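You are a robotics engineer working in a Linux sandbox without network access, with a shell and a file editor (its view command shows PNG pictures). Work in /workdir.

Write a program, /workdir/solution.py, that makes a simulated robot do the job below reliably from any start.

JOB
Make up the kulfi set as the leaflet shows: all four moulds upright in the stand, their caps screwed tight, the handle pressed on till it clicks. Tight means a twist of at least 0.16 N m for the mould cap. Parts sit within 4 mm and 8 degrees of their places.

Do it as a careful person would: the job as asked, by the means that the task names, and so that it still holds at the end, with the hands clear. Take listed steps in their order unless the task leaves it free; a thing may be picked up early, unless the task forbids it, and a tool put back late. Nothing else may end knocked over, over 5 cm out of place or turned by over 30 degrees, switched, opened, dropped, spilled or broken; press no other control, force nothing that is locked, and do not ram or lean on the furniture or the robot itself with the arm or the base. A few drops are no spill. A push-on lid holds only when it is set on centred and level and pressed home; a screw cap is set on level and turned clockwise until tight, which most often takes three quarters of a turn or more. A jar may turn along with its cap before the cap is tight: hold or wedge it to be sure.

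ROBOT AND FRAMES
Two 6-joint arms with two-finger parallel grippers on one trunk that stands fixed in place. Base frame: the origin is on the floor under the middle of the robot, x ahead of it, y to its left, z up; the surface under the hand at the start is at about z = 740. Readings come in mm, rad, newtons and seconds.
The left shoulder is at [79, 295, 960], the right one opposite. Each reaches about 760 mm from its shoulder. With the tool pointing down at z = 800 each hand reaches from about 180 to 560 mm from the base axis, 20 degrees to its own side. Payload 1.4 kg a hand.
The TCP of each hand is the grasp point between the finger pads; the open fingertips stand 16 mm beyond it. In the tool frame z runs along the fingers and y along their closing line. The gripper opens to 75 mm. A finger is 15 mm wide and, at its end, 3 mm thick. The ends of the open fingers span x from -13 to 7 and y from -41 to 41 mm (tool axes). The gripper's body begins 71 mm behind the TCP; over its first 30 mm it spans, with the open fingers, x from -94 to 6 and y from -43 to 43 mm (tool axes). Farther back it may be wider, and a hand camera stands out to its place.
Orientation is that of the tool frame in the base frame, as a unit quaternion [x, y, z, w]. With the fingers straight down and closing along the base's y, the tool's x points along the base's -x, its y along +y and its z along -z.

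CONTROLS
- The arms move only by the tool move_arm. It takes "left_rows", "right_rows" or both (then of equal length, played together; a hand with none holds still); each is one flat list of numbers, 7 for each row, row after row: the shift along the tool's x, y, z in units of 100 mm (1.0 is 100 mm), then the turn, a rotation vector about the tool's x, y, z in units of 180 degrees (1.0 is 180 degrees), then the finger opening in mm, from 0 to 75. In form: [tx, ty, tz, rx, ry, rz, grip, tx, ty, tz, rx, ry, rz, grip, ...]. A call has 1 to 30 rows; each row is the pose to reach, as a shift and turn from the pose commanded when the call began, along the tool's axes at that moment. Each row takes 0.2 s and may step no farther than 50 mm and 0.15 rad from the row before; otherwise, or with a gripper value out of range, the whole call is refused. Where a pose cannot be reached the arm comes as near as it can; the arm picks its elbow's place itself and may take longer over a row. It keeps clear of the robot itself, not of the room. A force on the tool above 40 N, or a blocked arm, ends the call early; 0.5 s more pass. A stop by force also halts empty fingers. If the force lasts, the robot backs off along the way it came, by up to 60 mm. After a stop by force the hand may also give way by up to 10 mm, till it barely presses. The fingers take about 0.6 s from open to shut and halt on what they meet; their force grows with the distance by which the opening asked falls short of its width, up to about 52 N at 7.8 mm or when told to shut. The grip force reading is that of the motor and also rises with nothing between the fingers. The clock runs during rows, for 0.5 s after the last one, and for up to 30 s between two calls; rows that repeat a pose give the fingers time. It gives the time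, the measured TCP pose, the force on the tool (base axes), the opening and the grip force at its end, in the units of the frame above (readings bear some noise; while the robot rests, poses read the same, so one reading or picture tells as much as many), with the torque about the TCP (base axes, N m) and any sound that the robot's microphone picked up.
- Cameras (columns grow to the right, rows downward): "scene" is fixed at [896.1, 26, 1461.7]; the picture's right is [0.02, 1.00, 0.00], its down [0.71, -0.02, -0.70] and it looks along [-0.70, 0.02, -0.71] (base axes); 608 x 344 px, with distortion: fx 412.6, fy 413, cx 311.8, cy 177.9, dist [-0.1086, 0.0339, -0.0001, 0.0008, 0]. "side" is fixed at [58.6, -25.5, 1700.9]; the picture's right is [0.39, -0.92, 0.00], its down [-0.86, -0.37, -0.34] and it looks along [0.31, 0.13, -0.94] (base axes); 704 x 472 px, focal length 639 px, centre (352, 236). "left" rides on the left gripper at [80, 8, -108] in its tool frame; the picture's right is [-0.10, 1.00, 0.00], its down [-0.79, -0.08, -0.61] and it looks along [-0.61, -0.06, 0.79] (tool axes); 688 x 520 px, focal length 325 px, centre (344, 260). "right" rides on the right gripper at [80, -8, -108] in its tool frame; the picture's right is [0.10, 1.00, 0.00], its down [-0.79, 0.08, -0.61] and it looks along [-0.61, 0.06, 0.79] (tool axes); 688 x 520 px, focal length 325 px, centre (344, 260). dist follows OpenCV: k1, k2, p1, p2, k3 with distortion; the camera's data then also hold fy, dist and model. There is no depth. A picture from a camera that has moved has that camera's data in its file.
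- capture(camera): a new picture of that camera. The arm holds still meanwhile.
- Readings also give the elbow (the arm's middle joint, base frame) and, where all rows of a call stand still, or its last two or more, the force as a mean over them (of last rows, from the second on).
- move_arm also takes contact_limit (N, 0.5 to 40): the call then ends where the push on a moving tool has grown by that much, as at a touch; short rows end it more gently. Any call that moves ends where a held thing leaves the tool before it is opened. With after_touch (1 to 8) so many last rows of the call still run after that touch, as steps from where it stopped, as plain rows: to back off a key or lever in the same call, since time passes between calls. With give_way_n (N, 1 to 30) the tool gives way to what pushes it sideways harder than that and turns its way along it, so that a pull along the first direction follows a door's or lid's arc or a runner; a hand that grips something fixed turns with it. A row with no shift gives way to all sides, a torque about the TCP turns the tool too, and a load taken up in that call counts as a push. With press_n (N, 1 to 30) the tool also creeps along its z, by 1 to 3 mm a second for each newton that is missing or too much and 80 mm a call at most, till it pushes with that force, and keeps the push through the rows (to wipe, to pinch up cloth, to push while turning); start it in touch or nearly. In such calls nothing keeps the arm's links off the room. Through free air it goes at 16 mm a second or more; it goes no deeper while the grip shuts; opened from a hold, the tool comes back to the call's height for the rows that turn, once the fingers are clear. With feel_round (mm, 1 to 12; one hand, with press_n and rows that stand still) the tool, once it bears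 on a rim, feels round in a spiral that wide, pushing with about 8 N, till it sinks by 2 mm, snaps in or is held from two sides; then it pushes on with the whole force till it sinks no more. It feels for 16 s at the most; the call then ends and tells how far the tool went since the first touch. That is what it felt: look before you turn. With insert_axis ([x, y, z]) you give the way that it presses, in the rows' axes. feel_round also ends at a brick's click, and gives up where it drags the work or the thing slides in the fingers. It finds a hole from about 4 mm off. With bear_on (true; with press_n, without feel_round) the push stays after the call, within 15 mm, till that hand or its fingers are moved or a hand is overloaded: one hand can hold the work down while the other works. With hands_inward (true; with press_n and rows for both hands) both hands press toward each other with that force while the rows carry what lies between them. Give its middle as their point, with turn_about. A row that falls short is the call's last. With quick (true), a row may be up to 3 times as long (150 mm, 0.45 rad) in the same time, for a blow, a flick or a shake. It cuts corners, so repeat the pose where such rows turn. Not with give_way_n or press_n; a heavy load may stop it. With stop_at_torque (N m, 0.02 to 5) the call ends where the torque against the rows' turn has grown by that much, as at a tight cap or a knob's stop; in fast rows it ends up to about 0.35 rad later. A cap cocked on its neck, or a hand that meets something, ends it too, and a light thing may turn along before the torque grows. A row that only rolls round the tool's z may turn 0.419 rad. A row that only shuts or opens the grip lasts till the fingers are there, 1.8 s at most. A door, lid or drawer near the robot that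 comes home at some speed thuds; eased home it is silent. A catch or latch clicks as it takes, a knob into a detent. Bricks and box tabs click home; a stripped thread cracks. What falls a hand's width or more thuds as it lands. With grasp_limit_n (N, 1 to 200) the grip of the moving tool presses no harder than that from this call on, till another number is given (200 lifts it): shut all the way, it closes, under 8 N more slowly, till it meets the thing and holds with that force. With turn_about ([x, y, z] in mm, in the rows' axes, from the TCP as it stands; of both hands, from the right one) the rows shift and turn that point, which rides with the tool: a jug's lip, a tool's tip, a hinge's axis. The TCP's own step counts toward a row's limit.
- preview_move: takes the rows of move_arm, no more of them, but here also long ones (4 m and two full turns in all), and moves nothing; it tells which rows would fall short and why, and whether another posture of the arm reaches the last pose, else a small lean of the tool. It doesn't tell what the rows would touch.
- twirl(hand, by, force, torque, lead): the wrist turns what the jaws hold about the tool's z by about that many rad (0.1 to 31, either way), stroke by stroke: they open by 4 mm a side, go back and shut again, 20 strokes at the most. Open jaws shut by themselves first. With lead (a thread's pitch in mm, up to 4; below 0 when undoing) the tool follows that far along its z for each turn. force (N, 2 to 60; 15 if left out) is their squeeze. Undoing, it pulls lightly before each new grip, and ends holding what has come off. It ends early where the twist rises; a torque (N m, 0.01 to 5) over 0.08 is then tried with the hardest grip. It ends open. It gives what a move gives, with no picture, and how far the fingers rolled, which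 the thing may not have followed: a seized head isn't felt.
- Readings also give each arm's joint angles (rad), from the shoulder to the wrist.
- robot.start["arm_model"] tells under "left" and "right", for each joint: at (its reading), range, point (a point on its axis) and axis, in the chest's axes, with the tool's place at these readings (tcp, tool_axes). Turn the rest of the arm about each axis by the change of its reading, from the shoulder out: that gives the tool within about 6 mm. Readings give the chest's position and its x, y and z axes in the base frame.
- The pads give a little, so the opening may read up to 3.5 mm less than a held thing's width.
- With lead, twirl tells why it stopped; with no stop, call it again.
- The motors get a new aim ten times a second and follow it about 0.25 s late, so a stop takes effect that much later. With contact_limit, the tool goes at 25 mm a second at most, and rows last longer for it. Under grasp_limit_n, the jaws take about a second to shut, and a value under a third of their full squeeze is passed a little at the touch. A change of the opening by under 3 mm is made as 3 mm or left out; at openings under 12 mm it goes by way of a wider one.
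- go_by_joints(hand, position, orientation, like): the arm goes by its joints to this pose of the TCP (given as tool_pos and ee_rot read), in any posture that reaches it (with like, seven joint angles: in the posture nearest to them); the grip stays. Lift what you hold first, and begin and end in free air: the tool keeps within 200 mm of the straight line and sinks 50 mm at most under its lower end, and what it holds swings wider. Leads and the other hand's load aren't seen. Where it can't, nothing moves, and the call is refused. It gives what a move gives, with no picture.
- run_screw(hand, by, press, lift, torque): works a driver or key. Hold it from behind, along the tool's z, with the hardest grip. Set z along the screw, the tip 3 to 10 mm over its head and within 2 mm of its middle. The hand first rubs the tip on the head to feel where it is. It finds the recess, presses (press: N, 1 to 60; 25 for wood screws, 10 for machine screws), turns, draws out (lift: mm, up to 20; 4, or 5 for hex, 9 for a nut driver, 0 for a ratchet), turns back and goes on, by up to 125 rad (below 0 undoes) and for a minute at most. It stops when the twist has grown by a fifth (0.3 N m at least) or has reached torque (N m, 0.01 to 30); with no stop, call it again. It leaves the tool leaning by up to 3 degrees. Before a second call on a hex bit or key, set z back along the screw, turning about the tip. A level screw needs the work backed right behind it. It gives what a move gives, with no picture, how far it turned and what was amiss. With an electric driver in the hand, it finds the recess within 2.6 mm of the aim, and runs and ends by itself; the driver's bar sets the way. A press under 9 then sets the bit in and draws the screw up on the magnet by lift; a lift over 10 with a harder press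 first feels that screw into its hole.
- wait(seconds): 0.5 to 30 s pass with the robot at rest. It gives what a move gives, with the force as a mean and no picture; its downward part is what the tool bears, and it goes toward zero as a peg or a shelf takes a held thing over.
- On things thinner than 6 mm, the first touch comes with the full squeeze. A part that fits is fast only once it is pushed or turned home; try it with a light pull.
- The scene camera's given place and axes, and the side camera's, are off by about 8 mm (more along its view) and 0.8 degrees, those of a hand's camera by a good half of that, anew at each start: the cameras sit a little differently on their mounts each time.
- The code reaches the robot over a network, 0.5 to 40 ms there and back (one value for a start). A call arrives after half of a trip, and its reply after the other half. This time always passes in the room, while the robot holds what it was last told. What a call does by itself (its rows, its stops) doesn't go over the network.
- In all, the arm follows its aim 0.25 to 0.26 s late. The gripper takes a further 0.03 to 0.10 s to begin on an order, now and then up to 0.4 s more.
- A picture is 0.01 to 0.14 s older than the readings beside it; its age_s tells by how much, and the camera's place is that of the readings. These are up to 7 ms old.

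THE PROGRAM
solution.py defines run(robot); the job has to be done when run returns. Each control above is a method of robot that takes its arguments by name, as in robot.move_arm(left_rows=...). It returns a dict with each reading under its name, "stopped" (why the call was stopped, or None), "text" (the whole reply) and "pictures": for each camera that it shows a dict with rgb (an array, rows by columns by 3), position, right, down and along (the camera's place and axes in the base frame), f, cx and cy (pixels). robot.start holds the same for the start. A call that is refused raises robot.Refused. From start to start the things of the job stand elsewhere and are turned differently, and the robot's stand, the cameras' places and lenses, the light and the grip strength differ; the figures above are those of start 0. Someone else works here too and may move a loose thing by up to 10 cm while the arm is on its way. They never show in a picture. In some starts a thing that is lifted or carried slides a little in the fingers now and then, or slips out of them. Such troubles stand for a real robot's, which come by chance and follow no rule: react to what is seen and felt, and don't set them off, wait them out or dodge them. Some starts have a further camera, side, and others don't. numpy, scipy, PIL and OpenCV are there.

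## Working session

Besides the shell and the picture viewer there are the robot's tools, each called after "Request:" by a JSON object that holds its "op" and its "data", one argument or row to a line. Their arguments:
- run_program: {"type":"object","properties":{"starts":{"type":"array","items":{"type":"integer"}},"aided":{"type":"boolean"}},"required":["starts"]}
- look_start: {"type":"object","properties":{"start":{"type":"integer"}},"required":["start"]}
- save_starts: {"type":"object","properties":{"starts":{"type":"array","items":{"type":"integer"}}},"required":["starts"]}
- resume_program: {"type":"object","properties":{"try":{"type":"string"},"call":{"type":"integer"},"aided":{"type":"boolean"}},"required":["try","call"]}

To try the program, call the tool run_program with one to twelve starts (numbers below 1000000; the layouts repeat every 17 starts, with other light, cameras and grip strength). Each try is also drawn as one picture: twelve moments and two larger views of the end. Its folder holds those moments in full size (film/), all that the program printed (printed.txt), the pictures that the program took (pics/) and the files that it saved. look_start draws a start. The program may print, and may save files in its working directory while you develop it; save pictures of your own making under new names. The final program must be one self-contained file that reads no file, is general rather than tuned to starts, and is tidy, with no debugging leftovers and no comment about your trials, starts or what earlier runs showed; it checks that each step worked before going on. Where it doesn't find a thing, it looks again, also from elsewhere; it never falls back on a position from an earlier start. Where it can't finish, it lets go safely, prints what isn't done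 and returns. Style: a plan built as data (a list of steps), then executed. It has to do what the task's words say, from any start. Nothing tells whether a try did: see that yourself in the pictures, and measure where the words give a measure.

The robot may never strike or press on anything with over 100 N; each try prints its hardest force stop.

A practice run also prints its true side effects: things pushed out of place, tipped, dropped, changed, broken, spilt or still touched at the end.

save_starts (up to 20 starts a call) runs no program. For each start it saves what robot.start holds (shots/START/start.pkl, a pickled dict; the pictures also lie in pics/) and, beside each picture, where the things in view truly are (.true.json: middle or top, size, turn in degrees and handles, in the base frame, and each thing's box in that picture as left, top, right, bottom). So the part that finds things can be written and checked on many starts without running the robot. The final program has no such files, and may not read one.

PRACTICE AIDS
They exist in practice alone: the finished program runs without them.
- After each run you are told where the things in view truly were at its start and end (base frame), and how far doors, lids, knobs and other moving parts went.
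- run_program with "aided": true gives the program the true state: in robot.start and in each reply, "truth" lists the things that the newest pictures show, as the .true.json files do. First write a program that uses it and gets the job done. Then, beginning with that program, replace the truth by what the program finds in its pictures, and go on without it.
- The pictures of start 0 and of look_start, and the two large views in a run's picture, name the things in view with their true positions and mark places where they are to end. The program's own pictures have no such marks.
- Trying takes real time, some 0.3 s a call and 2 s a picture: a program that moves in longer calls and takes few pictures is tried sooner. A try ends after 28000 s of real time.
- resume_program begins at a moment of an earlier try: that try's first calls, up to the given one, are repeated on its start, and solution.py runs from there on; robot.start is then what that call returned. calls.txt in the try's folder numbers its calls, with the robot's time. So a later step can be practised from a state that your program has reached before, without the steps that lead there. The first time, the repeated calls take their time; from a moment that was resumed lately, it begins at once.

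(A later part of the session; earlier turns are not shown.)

View /tmp/m1.png

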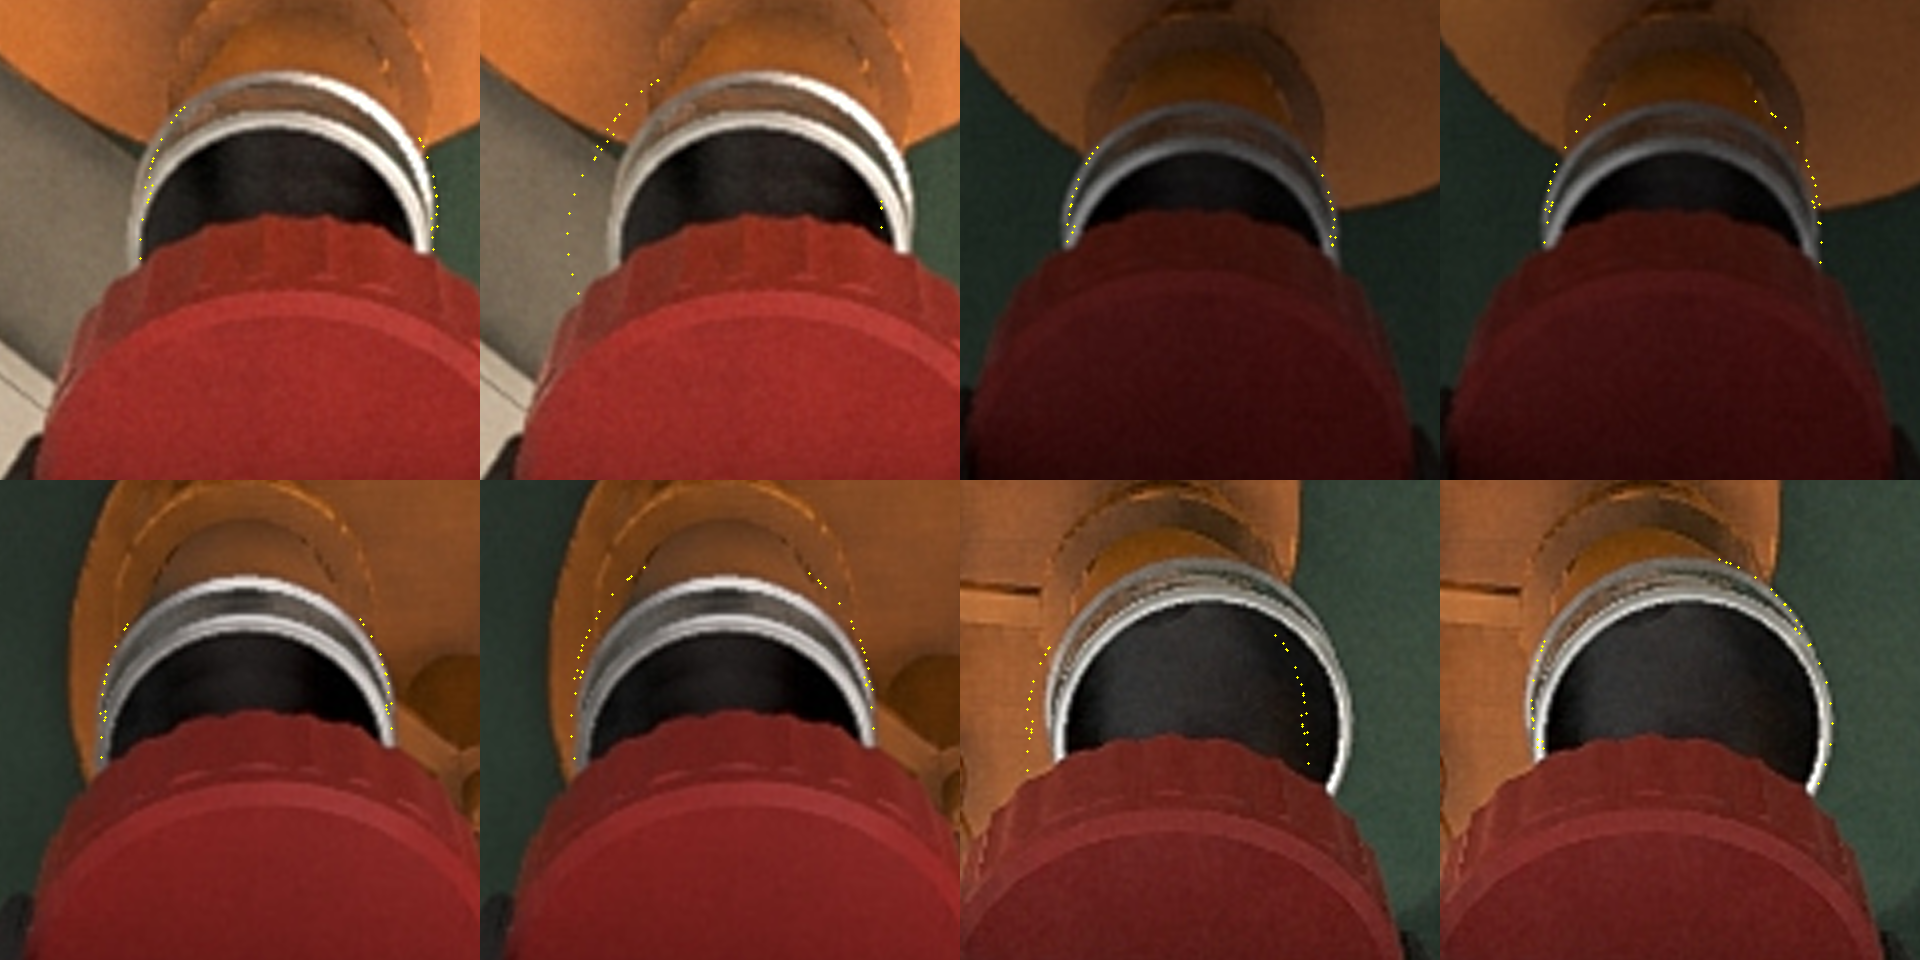

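```bash
cd /workdir && wc -l src/* && cat src/10_math* src/20_shapes*
```

```text
  177 src/10_math.py
  173 src/20_shapes.py
  261 src/30_vision.py
  183 src/40_arm.py
  277 src/50_world.py
  334 src/60_workplace.py
  436 src/70_job.py
   51 src/90_run.py
    2 src/build.sh
 1894 total
"""Make up the kulfi set: moulds into the stand, caps screwed tight, handle pressed on.

The arms first calibrate themselves against the kit board with their own cameras. Every
part is then found by fitting its shape to pictures, just before it is touched, and every
step is checked afterwards. Lengths are in mm, angles in rad, poses are 4 x 4 matrices.
"""
import collections
import contextlib
import functools
import itertools

import cv2
import numpy as np
from scipy.optimize import least_squares
from scipy.spatial import ConvexHull
from scipy.spatial.distance import cdist
from scipy.spatial.transform import Rotation

# ---------------------------------------------------------------- geometry

UP = np.array([0.0, 0.0, 1.0])
DOWN = np.diag([-1.0, 1.0, -1.0])
DEG = np.pi / 180
norm, inv = np.linalg.norm, np.linalg.inv


def unit(v):
    v = np.asarray(v, float)
    return v / (norm(v, axis=-1, keepdims=True) + 1e-12)


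def rx(a):
    c, s = np.cos(a), np.sin(a)
    return np.array([[1, 0, 0], [0, c, -s], [0, s, c]])


def ry(a):
    c, s = np.cos(a), np.sin(a)
    return np.array([[c, 0, s], [0, 1, 0], [-s, 0, c]])


def rz(a):
    c, s = np.cos(a), np.sin(a)
    return np.array([[c, -s, 0], [s, c, 0], [0, 0, 1]])


def rotation(vector):
    return cv2.Rodrigues(np.array(vector, float))[0]


def rotvec(R):
    return Rotation.from_matrix(R).as_rotvec()


def pose(R, p):
    T = np.eye(4)
    T[:3, :3], T[:3, 3] = R, p
    return T


def shift(*p):
    return pose(np.eye(3), np.ravel(p))


def apply(T, p):
    return np.asarray(p, float) @ T[:3, :3].T + T[:3, 3]


def twist(v):
    return pose(rotation(v[3:6]), v[:3])


def untwist(T):
    return np.r_[T[:3, 3], rotvec(T[:3, :3])]


def angle(a, b):
    return np.arccos(np.clip(unit(a) @ unit(b), -1, 1))


def swing(a, b):
    """The shortest rotation that takes direction a to direction b."""
    return rotation(unit(np.cross(a, b)) * angle(a, b))


def nudge(T, v, about=(0, 0, 0)):
    """T shifted by v[:3] and turned by v[3:6] about a point of its own, in base axes."""
    pivot = apply(T, about)
    return pose(rotation(v[3:6]), pivot + v[:3]) @ shift(-pivot) @ T


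def raised(T, height):
    return shift(0, 0, height) @ T


def heading(T, axis=0):
    return np.arctan2(T[1, axis], T[0, axis])


def between(path, step):
    """Points along a path, after its first, no farther apart than step in any coordinate."""
    return [a + (b - a) * s for a, b in zip(path, path[1:])
            for s in np.linspace(0, 1, 2 + int(abs(b - a).max() / step))[1:]]


def ramp(x, zero, one):
    return np.clip((x - zero) / (one - zero), 0, 1)


# ---------------------------------------------------------------- kinematics of an arm

SIDES = {"left": 1.0, "right": -1.0}
UPPER_ARM, FOREARM, FOREARM_BEND, WRIST = 264.0, 252.24, 0.2402, 73.9
WRIST_TO_TCP = np.array([43.6, 0.0, 166.6])
JOINT_MIN = np.array([-2.583, -1.536, 0.035, -1.536, 0.035, -2.059])
JOINT_MAX = np.array([3.019, 2.059, 3.054, 1.536, 3.107, 2.059])


def arm_base(side):
    return np.array([60.0, 300.0 * side, 960.0])


def forward(side, q):
    """Tool pose, the points shoulder / elbow / forearm end / wrist, and the wrist's axes."""
    yaw = rz(-side * q[0])
    shoulder = arm_base(side) + 20 * yaw[:, 0]
    elbow = shoulder + UPPER_ARM * yaw @ ry(q[1])[:, 2]
    forearm = elbow + FOREARM * yaw @ ry(q[1] + q[2] - FOREARM_BEND)[:, 2]
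    pitch = yaw @ ry(q[1] + q[2] + q[3])
    wrist = forearm + WRIST * pitch[:, 2]
    R = pitch @ rx(-side * (q[4] - np.pi / 2)) @ rz(-side * q[5])
    return pose(R, wrist + R @ WRIST_TO_TCP), np.array([shoulder, elbow, forearm, wrist]), pitch


def inverse(side, T):
    """Joint angles for a tool pose, and the room left to the nearest limit (< 0: no reach)."""
    R = T[:3, :3]
    w = T[:3, 3] - R @ WRIST_TO_TCP - arm_base(side)
    yaw = np.arctan2(w[1], w[0])
    M = rz(-yaw) @ R
    lean = np.arcsin(np.clip(M[1, 2], -1, 1))
    pitch = np.arctan2(M[0, 2], M[2, 2]) % (2 * np.pi)
    roll = (ry(pitch) @ rx(-lean)).T @ M
    out, up = np.hypot(w[0], w[1]) - 20 - WRIST * np.sin(pitch), w[2] - WRIST * np.cos(pitch)
    span = np.hypot(out, up)
    bend = np.arccos(np.clip((span**2 - UPPER_ARM**2 - FOREARM**2) / (2 * UPPER_ARM * FOREARM), -1, 1))
    q1 = np.arctan2(out, up) - np.arctan2(FOREARM * np.sin(bend), UPPER_ARM + FOREARM * np.cos(bend))
    q2 = bend + FOREARM_BEND
    q = np.array([-side * yaw, q1, q2, pitch - q1 - q2, np.pi / 2 + side * lean,
                  -side * np.arctan2(roll[1, 0], roll[0, 0])])
    return q, min((q - JOINT_MIN).min(), (JOINT_MAX - q).min(), (UPPER_ARM + FOREARM - span) / 100)


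# An arm's errors: its base (6), its joints' zeros (6), its tool (6), the sag of two wrist joints (2).
ERROR_MEAN = np.r_[np.zeros(12), 2.3, 0, 2.0, np.zeros(3), 0.008, 0.008]
ERROR_SPREAD = np.r_[15, 15, 8, [0.015] * 3, [0.01] * 3, 0.05, 0.05, 0.04, 4, 4, 5, [0.01] * 3, 0.004, 0.004]
JOINT_STIFFNESS = np.array([80.0, 80.0, 80.0, 10.0, 10.0, 10.0])


def deflection(side, q, force):
    """How far the joints' aims must lie beyond q for the tool to push with a force (N, base axes)."""
    levers = np.array([forward(side, q + d)[0] - forward(side, q)[0] for d in np.eye(6) * 1e-4])[:, :3, 3] * 10
    return levers @ force / JOINT_STIFFNESS


def true_tool(side, q, error):
    """Where the tool truly is when the joints read q."""
    T, (_, _, forearm, wrist), pitch = forward(side, q)
    hand, middle = apply(T, (-40, 0, -100)), (forearm + wrist) / 2
    lever = lambda arm, axis: (axis[1] * arm[0] - axis[0] * arm[1]) * 0.0098
    sag = np.zeros(6)
    sag[3] = error[18] * lever(0.9 * (hand - forearm) + 0.6 * (middle - forearm), pitch[:, 1])
    sag[4] = error[19] * lever(0.9 * (hand - wrist), -side * pitch[:, 0])
    base = nudge(shift(arm_base(side)), error[:6]) @ shift(-arm_base(side))
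    return base @ forward(side, q + error[6:12] + sag)[0] @ twist(error[12:18])


# ---------------------------------------------------------------- shapes

NOTHING, GREEN, ORANGE, RED, GREY, MIRROR, DARK = range(7)
BLOCK_EDGES = [(i + a, (i + b) % 4 + c) for i in range(4) for a, b, c in ((0, 1, 0), (4, 1, 4), (0, 0, 4))]


def box(low, high, turn=0.0):
    quad = [(low[0], low[1]), (high[0], low[1]), (high[0], high[1]), (low[0], high[1])]
    return np.array([(x, y, z) for z in (low[2], high[2]) for x, y in quad], float) @ rz(turn).T


def corner_gap(beyond):
    """Distance to a body from how far points lie beyond its sides in each direction."""
    return norm(np.maximum(beyond, 0), axis=1) + np.minimum(beyond.max(1), 0)


class Shape:
    """A body of one colour: profiles (r, z) turned about upright axes, and convex blocks.

    solids are the simpler profiles that the hands keep clear of.
    """

    def __init__(self, name, colour, lathes=(), blocks=(), solids=()):
        self.name, self.colour = name, colour
        self.solids = [(np.array(at), *np.array(profile, float).T) for at, profile in solids]
        self.cones = np.array([(*at, *a, *b) for at, profile in lathes
                               for a, b in zip(profile, profile[1:])], float).reshape(-1, 6)
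        self.planes = [ConvexHull(block).equations for block in blocks]
        points, steps, flanks = [], [], []
        for at, profile in lathes:
            for r, z in sorted(set(profile)):
                if r > 0:
                    a = np.linspace(0, 2 * np.pi, int(np.clip(r * 2.2, 16, 110)), endpoint=False)
                    points.append(np.c_[np.cos(a), np.sin(a), 0 * a] * r + (*at, z))
                    steps.append(np.c_[-np.sin(a), np.cos(a), 0 * a] * 2 * np.pi * r / len(a))
        for block in blocks:
            for i, j in BLOCK_EDGES:
                edge = block[j] - block[i]
                n = int(np.clip(norm(edge) / 2.5, 2, 70))
                points.append(block[i] + (np.arange(n)[:, None] + 0.5) / n * edge)
                steps.append(np.tile(edge / n, (n, 1)))
        for x, y, r0, z0, r1, z1 in self.cones:
            n = int(abs(z1 - z0) / 2.5)
            flanks += [(x, y, r0 + s * (r1 - r0), z0 + s * (z1 - z0), (r1 - r0) / (z1 - z0), abs(z1 - z0) / n, side)
                       for s in (np.arange(n) + 0.5) / max(n, 1) for side in (1, -1)]
        self.points, self.steps = np.vstack(points), np.vstack(steps)
        self.flanks = np.array(flanks).reshape(-1, 7)
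        low, high = self.points.min(0), self.points.max(0)
        self.centre, self.radius = (low + high) / 2, norm(high - low) / 2 + 1

    def outline(self, eye):
        """Points on all edges and on the flanks as seen from eye, each with a step along its line."""
        x, y, r, z, slope, dz, side = self.flanks.T
        ex, ey = eye[0] - x, eye[1] - y
        graze = np.clip((r + slope * (eye[2] - z)) / (np.hypot(ex, ey) + 1e-9), -1, 1)
        a = np.arctan2(ey, ex) + side * np.arccos(graze)
        c, s = np.cos(a), np.sin(a)
        return (np.vstack([self.points, np.c_[x + r * c, y + r * s, z]]),
                np.vstack([self.steps, np.c_[slope * c * dz, slope * s * dz, dz]]))

    def depth(self, eye, rays):
        """How far each ray from eye goes before it meets the body."""
        result = np.full(len(rays), np.inf)
        to_centre = self.centre - eye
        near = np.flatnonzero(to_centre @ to_centre - (rays @ to_centre) ** 2 < self.radius**2)
        d, best = rays[near], result[near]
        with np.errstate(all="ignore"):
            if len(self.cones):
                x, y, r0, z0, r1, z1 = self.cones.T
                height = np.where(abs(z1 - z0) < 0.02, 0.02, z1 - z0)
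                slope = (r1 - r0) / height
                ex, ey, er = eye[0] - x, eye[1] - y, r0 + slope * (eye[2] - z0)
                dx, dy, dz = d[:, :1], d[:, 1:2], d[:, 2:]
                a, b = dx * dx + dy * dy - (slope * dz) ** 2, ex * dx + ey * dy - er * slope * dz
                root = np.sqrt(b * b - a * (ex * ex + ey * ey - er * er))
                for t in ((-b - root) / a, (-b + root) / a):
                    s = (eye[2] + t * dz - z0) / height
                    best = np.minimum(best, np.where((s >= 0) & (s <= 1) & (t > 0), t, np.inf).min(1))
            for planes in self.planes:
                rate = d @ planes[:, :3].T
                t = -(planes[:, :3] @ eye + planes[:, 3]) / rate
                enter, leave = np.where(rate < 0, t, -np.inf).max(1), np.where(rate > 0, t, np.inf).min(1)
                best = np.minimum(best, np.where((enter < leave) & (enter > 0), enter, np.inf))
        result[near] = best
        return result

    def gap(self, points):
        """How far each point is from the body."""
        gaps = []
        for at, r, z in self.solids:
            out = np.hypot(*(points[:, :2] - at).T) - np.interp(points[:, 2], z, r)
            gaps.append(corner_gap(np.c_[out, np.maximum(z[0] - points[:, 2], points[:, 2] - z[-1])]))
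        return np.min(gaps, 0)


TABLE_Z, BOARD_Z = 740.0, 752.0
BOARD_HALF = np.array([150.0, 320.0])
MIDDLE = (0, 0)
RING_TURNS = np.array([45, 135, 225, 315]) * DEG
RINGS = [(54 * np.cos(a), 54 * np.sin(a)) for a in RING_TURNS]
STAND_RADIUS, CUP_FLOOR, RING_TOP, PEG_TOP = 80.2, 3.0, 43.6, 54.0
MOULD_LENGTH, CAP_HEIGHT, HANDLE_LENGTH = 96.5, 16.0, 97.4
MOULD_PROFILE = [(0, 0), (10.8, 0), (20.6, 80.7), (20.6, 84.5), (19.6, 85), (19.6, MOULD_LENGTH), (0, MOULD_LENGTH)]
CAP_PROFILE = [(0, 0.5), (24.1, 0.5), (24.1, 15.1), (23.6, 15.6), (0, 15.6)]
HANDLE_PROFILE = [(0, 0), (9, 0), (9, 12.6), (6.2, 19.5), (6.2, 71.9), (13.2, 78.4), (13.2, 92),
                  (9.4, HANDLE_LENGTH), (0, HANDLE_LENGTH)]

TABLE = Shape("table", GREY, blocks=[box((150, -900, TABLE_Z - 5), (900, 900, TABLE_Z))])
# The robot's own fixed parts as boxes: the bar under the arms, the two shoulders, the post.
TRUNK = np.array([[(-80, -433.3, 793.5), (162, 433.3, 857)], [(0, 240, 857), (120, 360, 1020)],
                  [(0, -360, 857), (120, -240, 1020)], [(-60, -40, 857), (20, 40, 1700)]], float)
BAR = Shape("bar", DARK, blocks=[box(*TRUNK[0])])
BOARD = Shape("kit board", GREEN, blocks=[box((-147.8, -317.8, -1), (147.8, 317.8, -0.5))])
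STAND = Shape(
    "stand", ORANGE,
    [(MIDDLE, [(STAND_RADIUS, 1.8), (STAND_RADIUS, 2.8), (0, 2.8)]),
     (MIDDLE, [(9.3, 2.8), (9.3, RING_TOP), (4, RING_TOP), (4, PEG_TOP), (0, PEG_TOP)])]
    + [(at, [(16.25, 39), (21.8, 39), (21.8, RING_TOP), (16.25, RING_TOP), (16.25, 39)]) for at in RINGS],
    [block for a in RING_TURNS
     for block in (box((5, -2.7, 39), (33, 2.7, RING_TOP), a), box((72.1, -3.8, 2.8), (75, 3.8, 39), a))],
    [(MIDDLE, [(STAND_RADIUS, 0), (STAND_RADIUS, 3)]), (MIDDLE, [(30, 0), (30, RING_TOP)]),
     (MIDDLE, [(4, 0), (4, PEG_TOP)])] + [(at, [(22, 0), (22, RING_TOP)]) for at in RINGS])
MOULD = Shape("mould", MIRROR, [(MIDDLE, MOULD_PROFILE)],
              solids=[(MIDDLE, [(10.8, 0), (20.6, 80.7), (20.6, MOULD_LENGTH)])])
CAP = Shape("cap", RED, [(MIDDLE, CAP_PROFILE)], solids=[(MIDDLE, [(24.3, 0), (24.3, CAP_HEIGHT)])])
HANDLE = Shape("handle", ORANGE, [(MIDDLE, HANDLE_PROFILE)],
               solids=[(MIDDLE, [(9, 0), (9, 13), (6.5, 22), (6.5, 64), (13.2, 77), (13.2, HANDLE_LENGTH)])])

# How a loose part lies on a level surface: the angle of its axis from upright, the height of its middle.
RESTING = {STAND: (0.0, STAND.centre[2]), CAP: (0.0, CAP.centre[2]),
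           MOULD: (83 * DEG, 16.3), HANDLE: (87.3 * DEG, 11.5)}

# The board has four cradles of low chocks for the moulds, and a stud.
CRADLES = [(x, y) for x in (-66.5, 68.5) for y in (190, 265)]
CHOCKS = np.array([(x + dx, y + side * dy, 3.5) for x, y in CRADLES for dx, dy in ((-30, 15), (20, 20.5))
                   for side in (1, -1)] + [(-84, -193, 5)])

# A finger's cross-sections along the tool: z, back edge x, inner face y, outer face y.
FINGER_FRONT = 4.9
FINGER_SECTIONS = np.array([(14, -7.5, -0.3, 2.2), (-12.5, -31.3, 0.7, 7.05),
                            (-46, -66.5, 4.5, 21.2), (-62, -90, 4.5, 26)])


def finger(side, first, last):
    quads = [[(FINGER_FRONT, side * inner, z), (FINGER_FRONT, side * outer, z),
              (back, side * outer, z), (back, side * inner, z)] for z, back, inner, outer in FINGER_SECTIONS]
    return Shape("finger", DARK, blocks=[np.array(quads[i] + quads[i + 1]) for i in range(first, last)])


FINGERS = {side: (finger(side, 0, 2), finger(side, 2, 3)) for side in (1, -1)}
GRIPPER_BODY = Shape("gripper", DARK, blocks=[box((-92, -70, -130), (6, 70, -56))])


def gripper_parts(tool, opening, weight=0):
    parts = [(GRIPPER_BODY, tool, 0)]
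    for side, (tip, root) in FINGERS.items():
        at = tool @ shift(0, side * opening / 2, 0)
        parts += [(tip, at, weight), (root, at, 0)]
    return parts


@functools.lru_cache(None)
def hand_balls(side, opening):
    """Balls (x, y, z, radius; tool frame) that cover the fingers, the gripper and its camera."""
    balls = []
    for z in (15, 9, 2, -6, -15, -25, -35, -46, -55, -63):
        back, *faces = (np.interp(-z, -FINGER_SECTIONS[:, 0], column) for column in FINGER_SECTIONS.T[1:])
        balls += [(x, way * (opening / 2 + y), z, 0) for way in (1, -1) for y in faces
                  for x in np.linspace(FINGER_FRONT + 1, back - 1, 3 + int(-back / 15))]
    balls += [(x, y, -83, 14) for x in np.linspace(-82, -6, 5) for y in np.linspace(-36, 36, 5)]
    balls += [(-43.6, 0, z, 38) for z in (-115, -145)]
    balls += [(x, side * 8, -108, 9) for x in (10, 25, 40, 55)] + [(84, side * 8, -113, 20)]
    return np.array(balls, float)
```

```bash
cd /workdir && cat src/30_vision*
```

```text
# ---------------------------------------------------------------- pictures

# The room over the table in cells: MAP is one layer of them, LAYERS are the layers' heights.
CELL = 5.0
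MAP = np.dstack(np.meshgrid(np.arange(110, 760, CELL), np.arange(-640, 720, CELL), 0, indexing="ij"))
LAYERS = np.arange(TABLE_Z, TABLE_Z + 150, CELL)


class Picture:
    """One picture, free of distortion and colour cast, with a map for each colour of the kit."""

    def __init__(self, data, on_hand):
        self.focal = np.array([data["f"], data.get("fy", data["f"])])
        self.middle = np.array([data["cx"], data["cy"]]) - 0.5
        self.rgb = np.ascontiguousarray(data["rgb"])
        if data.get("dist") is not None:
            K = np.vstack([np.c_[np.diag(self.focal), self.middle], UP])
            self.rgb = cv2.undistort(self.rgb, K, np.array(data["dist"], float))
        axes = Rotation.from_matrix(np.c_[data["right"], data["down"], data["along"]]).as_matrix()
        self.camera = pose(axes, data["position"])
        self.own_parts = []
        image = cv2.GaussianBlur(self.rgb.astype(np.float32) / 255, (0, 0), 0.7)
        self.size = np.array(image.shape[1::-1])
        if on_hand:
            cast = np.median(image[450:505, 260:430].reshape(-1, 3), 0)
        else:
            top = image.max(2)
            cast = image[(top - image.min(2) < 0.3 * top) & (top > 0.12) & (top < 0.9)].mean(0)
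        image *= cast.mean() / cast
        self.tones = np.sqrt(image)
        hue, sat, val = cv2.split(cv2.cvtColor(cv2.GaussianBlur(image, (0, 0), 0.6), cv2.COLOR_RGB2HSV))
        hue = np.where(hue > 270, hue - 360, hue)
        green = ramp(hue, 75, 100) * ramp(hue, 195, 175) * ramp(sat, 0.08, 0.17) * ramp(val, 0.6, 0.45)
        orange = ramp(hue, 10, 17) * ramp(hue, 55, 45) * ramp(sat, 0.38, 0.56) * ramp(val, 0.08, 0.15)
        red = ramp(hue, 17, 10) * ramp(hue, -35, -22) * ramp(sat, 0.25, 0.4) * ramp(val, 0.06, 0.12)
        plain = np.clip(1 - green - orange - red, 0, 1)
        grey, dark = plain * ramp(val, 0.1, 0.35), plain * ramp(val, 0.36, 0.26)
        self.colours = [m.astype(np.float32) for m in (0 * hue, green, orange, red, grey, grey, dark)]

    def project(self, points):
        return points[..., :2] / np.maximum(points[..., 2:], 1.0) * self.focal + self.middle

    def inside(self, pixels, margin=3):
        return ((pixels > margin) & (pixels < self.size - 1 - margin)).all(-1)

    @staticmethod
    def read(image, pixels):
        pixels = pixels.astype(np.float32)
        return cv2.remap(image, pixels[..., 0], pixels[..., 1], cv2.INTER_LINEAR, borderMode=cv2.BORDER_REPLICATE)

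    def cast(self, scene, pixels):
        """Depth, index and colour of what a scene (in the camera's frame) shows at these pixels."""
        rays = unit(np.c_[(pixels - self.middle) / self.focal, np.ones(len(pixels))])
        depths = np.array([shape.depth(inv(T)[:3, 3], rays @ T[:3, :3]) for shape, T, _ in scene]
                          + [np.full(len(rays), 1e4)])
        first = depths.argmin(0)
        return depths.min(0), first, np.array([shape.colour for shape, _, _ in scene] + [NOTHING])[first]

    def render(self, scene, cell):
        """The depths and the colours that a scene ought to show, in cells of so many pixels."""
        columns, rows = (np.arange(n // cell) * cell + (cell - 1) / 2 for n in self.size)
        pixels = np.dstack(np.meshgrid(columns, rows))
        return [image.reshape(pixels.shape[:2]) for image in self.cast(scene, pixels.reshape(-1, 2))[::2]]

    def displacement(self, scene, colour, cell=4, reach=25):
        """By how many pixels what has this colour lies off the place where the scene puts it."""
        drawn = (self.render(scene, cell)[1] == colour).astype(np.float32)
        seen = cv2.resize(self.colours[colour], drawn.shape[::-1], interpolation=cv2.INTER_AREA)
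        pattern = 1.5 * drawn - 0.5 * cv2.dilate(drawn, np.ones((7, 7), np.uint8))
        scores = cv2.matchTemplate(np.pad(seen, reach), pattern, cv2.TM_CCORR)
        return (np.array(cv2.minMaxLoc(scores)[3]) - reach) * cell

    def from_above(self, image, z):
        """An image of this picture's size, laid onto the map of the table at height z."""
        seen = apply(inv(self.camera), MAP + z * UP)
        pixels = self.project(seen)
        return self.read(image, pixels) * (self.inside(pixels) & (seen[..., 2] > 30))

    def votes(self, known, colour, points):
        """Whether a colour shows at each point of a grid, and whether the known bodies let the picture tell.

        What mirrors is told from the table by its shading.
        """
        image = self.colours[colour]
        if colour == MIRROR:
            slope = np.hypot(*np.gradient(cv2.GaussianBlur(self.tones.mean(2), (0, 0), 1.5)))
            image = np.maximum(image * ramp(cv2.GaussianBlur(slope, (0, 0), 2), 0.004, 0.008), self.colours[DARK])
        depth, drawn = self.render(in_view(self, known), 4)
        depth = cv2.erode(np.where(drawn == colour, 0, depth).astype(np.float32), np.ones((3, 3), np.uint8))
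        seen = apply(inv(self.camera), points)
        pixels = self.project(seen)
        telling = self.inside(pixels) & (seen[..., 2] > 30) & (norm(seen, axis=2) < self.read(depth, (pixels - 1.5) / 4))
        return self.read(image, pixels) * telling, telling

    def edges(self, scene, index):
        """The edge points of one body of the scene that ought to show, with the colours beside them."""
        shape, T, _ = scene[index]
        points, steps = shape.outline(inv(T)[:3, 3])
        seen = apply(T, points)
        pixels = self.project(seen)
        steps = self.project(apply(T, points + steps)) - pixels
        length = norm(steps, axis=1)
        keep = np.flatnonzero((seen[:, 2] > 15) & self.inside(pixels) & (length > 0.3))
        normals, far = unit(np.c_[-steps[keep, 1], steps[keep, 0]]), norm(seen[keep], axis=1)
        (da, ia, ca), (db, ib, cb) = (self.cast(scene, pixels[keep] + s * normals) for s in (-0.4, 0.4))
        shows = ((np.where(da < db, ia, ib) == index) & (abs(np.minimum(da, db) - far) < 7)
                 & (np.maximum(da, db) > far - 1.5) & ((ca != cb) | (abs(da - db) > 8)))
        keep = keep[shows]
        return dict(points=points[keep], pixels=pixels[keep], normals=normals[shows], before=ca[shows],
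                    after=cb[shows], share=np.minimum(length[keep] / 4, 1))

    def match(self, edges, span):
        """For each edge point: the offset along its normal of the best real edge, and how sure it is."""
        offsets = np.arange(-span - 3, span + 4.0)
        rows = np.arange(len(edges["pixels"]))
        at = edges["pixels"][:, None] + edges["normals"][:, None] * offsets[:, None]
        tones = self.read(self.tones, at)
        slope = norm(tones[:, 3:-1] - tones[:, 1:-3], axis=2)
        colours = np.array([self.read(m, at) for m in self.colours])
        behind, ahead = (colours[..., :-6] + colours[..., 1:-5]) / 2, (colours[..., 6:] + colours[..., 5:-1]) / 2
        a, b = edges["before"], edges["after"]
        change = (behind - ahead)[a, rows] + (ahead - behind)[b, rows]
        fits = np.where((a == b)[:, None], 0.5 * (behind * ahead)[a, rows], change / ((a > 0) * 1.0 + (b > 0))[:, None])
        any_colour = 0.35 * ((a == MIRROR) | (b == MIRROR))[:, None]
        fits = any_colour + (1 - any_colour) * np.clip(fits, 0, 1)
        low, mid, high = slope[:, :-2], slope[:, 1:-1], slope[:, 2:]
        score = (mid >= low) * (mid > high) * fits * mid / (mid + 0.04)
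        best = (score * np.exp(-0.7 * (offsets[3:-3] / span) ** 2)).argmax(1)
        low, mid, high, score = (m[rows, best] for m in (low, mid, high, score))
        fine = np.clip((low - high) / np.minimum(2 * (low - 2 * mid + high), -1e-6), -0.5, 0.5)
        return offsets[3:-3][best] + fine, np.where(score > 0.12, score, 0)


class Fit:
    """Fits parameters x so that the bodies' edges lie on the edges in the pictures.

    layout(x) gives for each picture a list of (shape, pose in the camera's frame, weight); bodies of
    weight 0 only hide others. x is drawn toward 0 with the given spread. found is the number of
    outline points that were met, share their part of those that ought to show; inner counts
    those met between faces of one colour.
    """

    def __init__(self, pictures, layout, spread, spans, start=None):
        spread = np.asarray(spread, float)
        self.x = np.zeros(len(spread)) if start is None else np.array(start, float)
        self.covariance, self.found, self.inner, self.share = np.diag(spread**2), 0.0, 0.0, 0.0
        for span in spans:
            self.lines = []
            for view, (picture, scene) in enumerate(zip(pictures, layout(self.x))):
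                for index, (_, _, weight) in enumerate(scene):
                    edges = picture.edges(scene, index) if weight else None
                    if edges and len(edges["share"]):
                        offset, score = picture.match(edges, span)
                        self.lines.append(dict(edges, view=view, index=index, score=score * weight,
                                               aim=(edges["pixels"] * edges["normals"]).sum(1) + offset))
            if not self.lines:
                return
            misses = lambda x: self.misses(pictures, layout(x))
            weights, miss = self.joined("score") * self.joined("share"), misses(self.x)
            J = np.array([(misses(self.x + d) - miss) * 1e3 for d in np.diag(spread * 1e-3)]).T
            step = np.zeros(len(spread))
            for scale in np.geomspace(max(span * 0.6, 1), max(span * 0.15, 0.7), 6):
                w = weights / (1 + ((miss + J @ step) / scale) ** 2) ** 2 / (2 * scale) ** 2
                H = J.T @ (J * w[:, None]) + np.eye(len(spread))
                step = -np.linalg.solve(H, J.T @ (w * miss) + self.x / spread)
            self.x = self.x + step * spread
        self.covariance = np.linalg.inv(H) * np.outer(spread, spread)
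        met = self.joined("share") * (abs(misses(self.x)) < 2) * (weights > 0)
        outline = self.joined("before") != self.joined("after")
        self.found, self.inner = met[outline].sum(), met[~outline].sum()
        self.share = self.found / max(self.joined("share")[outline].sum(), 1)

    def joined(self, key):
        return np.concatenate([line[key] for line in self.lines])

    def misses(self, pictures, scenes):
        pixels = np.vstack([pictures[line["view"]].project(apply(scenes[line["view"]][line["index"]][1], line["points"]))
                            for line in self.lines])
        return (pixels * self.joined("normals")).sum(1) - self.joined("aim")


def in_view(picture, bodies, camera=None):
    """Bodies given in the base frame, as a scene for this picture, with the hand that took it."""
    to_camera = inv(picture.camera if camera is None else camera)
    return [(shape, to_camera @ T, weight) for shape, T, weight in bodies] + picture.own_parts


def fit_body(pictures, shape, T, spread, backdrop, spans=(16, 8, 4, 3), pivot=None):
    """Fits one body near pose T. The bodies of the backdrop may hide it or lie behind it."""
    fixed = [in_view(picture, backdrop) for picture in pictures]
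    to_cameras = [inv(picture.camera) for picture in pictures]
    moved = lambda x: nudge(T, x, pivot or shape.centre)
    fit = Fit(pictures, lambda x: [[(shape, to_camera @ moved(x), 1)] + rest for to_camera, rest in zip(to_cameras, fixed)],
              spread, spans)
    fit.pose = moved(fit.x)
    return fit


def presence(pictures, shape, T, backdrop):
    """How surely a body shows at pose T, from 0 to 1: by its colour or, if it mirrors, by a dark mouth in a bright rim."""
    if shape.colour == MIRROR:
        circles = np.array([[rz(a) @ (r, 0, MOULD_LENGTH) for a in np.arange(0, 360, 12) * DEG] for r in (11, *range(15, 25))])
        inner = circles[0]
    else:
        inner = shape.points * (0.6, 0.6, 1)
        inner[:, 2] = np.clip(inner[:, 2], 3, inner[:, 2].max() - 3)
    votes = []
    for picture in pictures:
        scene = in_view(picture, [(shape, T, 0)] + backdrop)
        seen = apply(scene[0][1], inner)
        pixels = picture.project(seen)
        telling = picture.inside(pixels) & (seen[:, 2] > 15) & (picture.cast(scene, pixels)[1] == 0)
        if shape.colour == MIRROR:
            tones = picture.read(picture.tones, picture.project(apply(scene[0][1], circles)))
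            vote = ramp(tones[1:].min(2).max(0) - tones[0].max(1), 0.04, 0.16)
        else:
            vote = picture.read(picture.colours[shape.colour], pixels[None])[0]
            telling &= picture.cast(scene[1:], pixels)[2] != shape.colour
        votes += list(vote[telling])
    return np.mean(votes) if len(votes) > 10 else 0.0


def attitudes(shape):
    """Rotations that spread a body's axis over all directions, each with whether it rests that way on a level surface."""
    resting = RESTING[shape][0]
    for tilt in np.arange(resting % 0.36, np.pi / 2 if shape is CAP else np.pi, 0.36):
        for turn in np.linspace(0, 2 * np.pi, 1 + int(shape.radius / 2.5 * np.sin(tilt)), endpoint=False):
            yield rz(turn) @ ry(tilt), min(abs(tilt - resting), tilt) < 0.01


def search(evidence, floor, shape):
    """The likeliest poses of a body in layers of evidence over a floor, the best first.

    A pose scores by the evidence within the body, less that beside it, and a little for being at rest.
    Of an upright mould only the mouth shows, as its flanks mirror the floor.
    """
    cells = np.argwhere(evidence > 0.5)
    cells = cells[::1 + len(cells) // 30000]
    places = MAP[cells[:, 0], cells[:, 1]] + np.outer(LAYERS[cells[:, 2]], UP)
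    probes = shape.centre + np.random.default_rng(0).uniform(-1, 1, (20000, 3)) * (shape.radius + 15)
    gaps = shape.gap(probes)
    padded = np.pad(evidence, 28)
    strides = np.array(padded.strides) // padded.itemsize
    mean = lambda points: padded.ravel()[np.add.outer((cells + 28) @ strides, (points / CELL).round().astype(int) @ strides)].mean(1)
    tried, scores = [], []
    for R, rests in attitudes(shape):
        shows = probes[:, 2] > (MOULD_LENGTH - 12 if shape is MOULD and R[2, 2] > 0.8 else -np.inf)
        inner, outer = probes[shows & (gaps < -1.5)][:60], probes[shows & (gaps > 7) & (gaps < 13)][:40]
        T = pose(R, -R @ inner.mean(0))
        hover = places[:, 2] + apply(T, shape.points)[:, 2].min() - floor[cells[:, 0], cells[:, 1]]
        tried.append(T)
        scores.append(mean(apply(T, inner)) - 0.4 * mean(apply(T, outer))
                      + (0.1 + 0.1 * rests) * ramp(abs(hover), 14, 4) - ramp(hover, -12, -25))
    scores = np.array(scores)
    best = scores.max(0)
    while best.max(initial=0) > 0.4:
        i = best.argmax()
        yield shift(places[i]) @ tried[scores[:, i].argmax()]
        best[norm(places - places[i], axis=1) < 30] = 0
```

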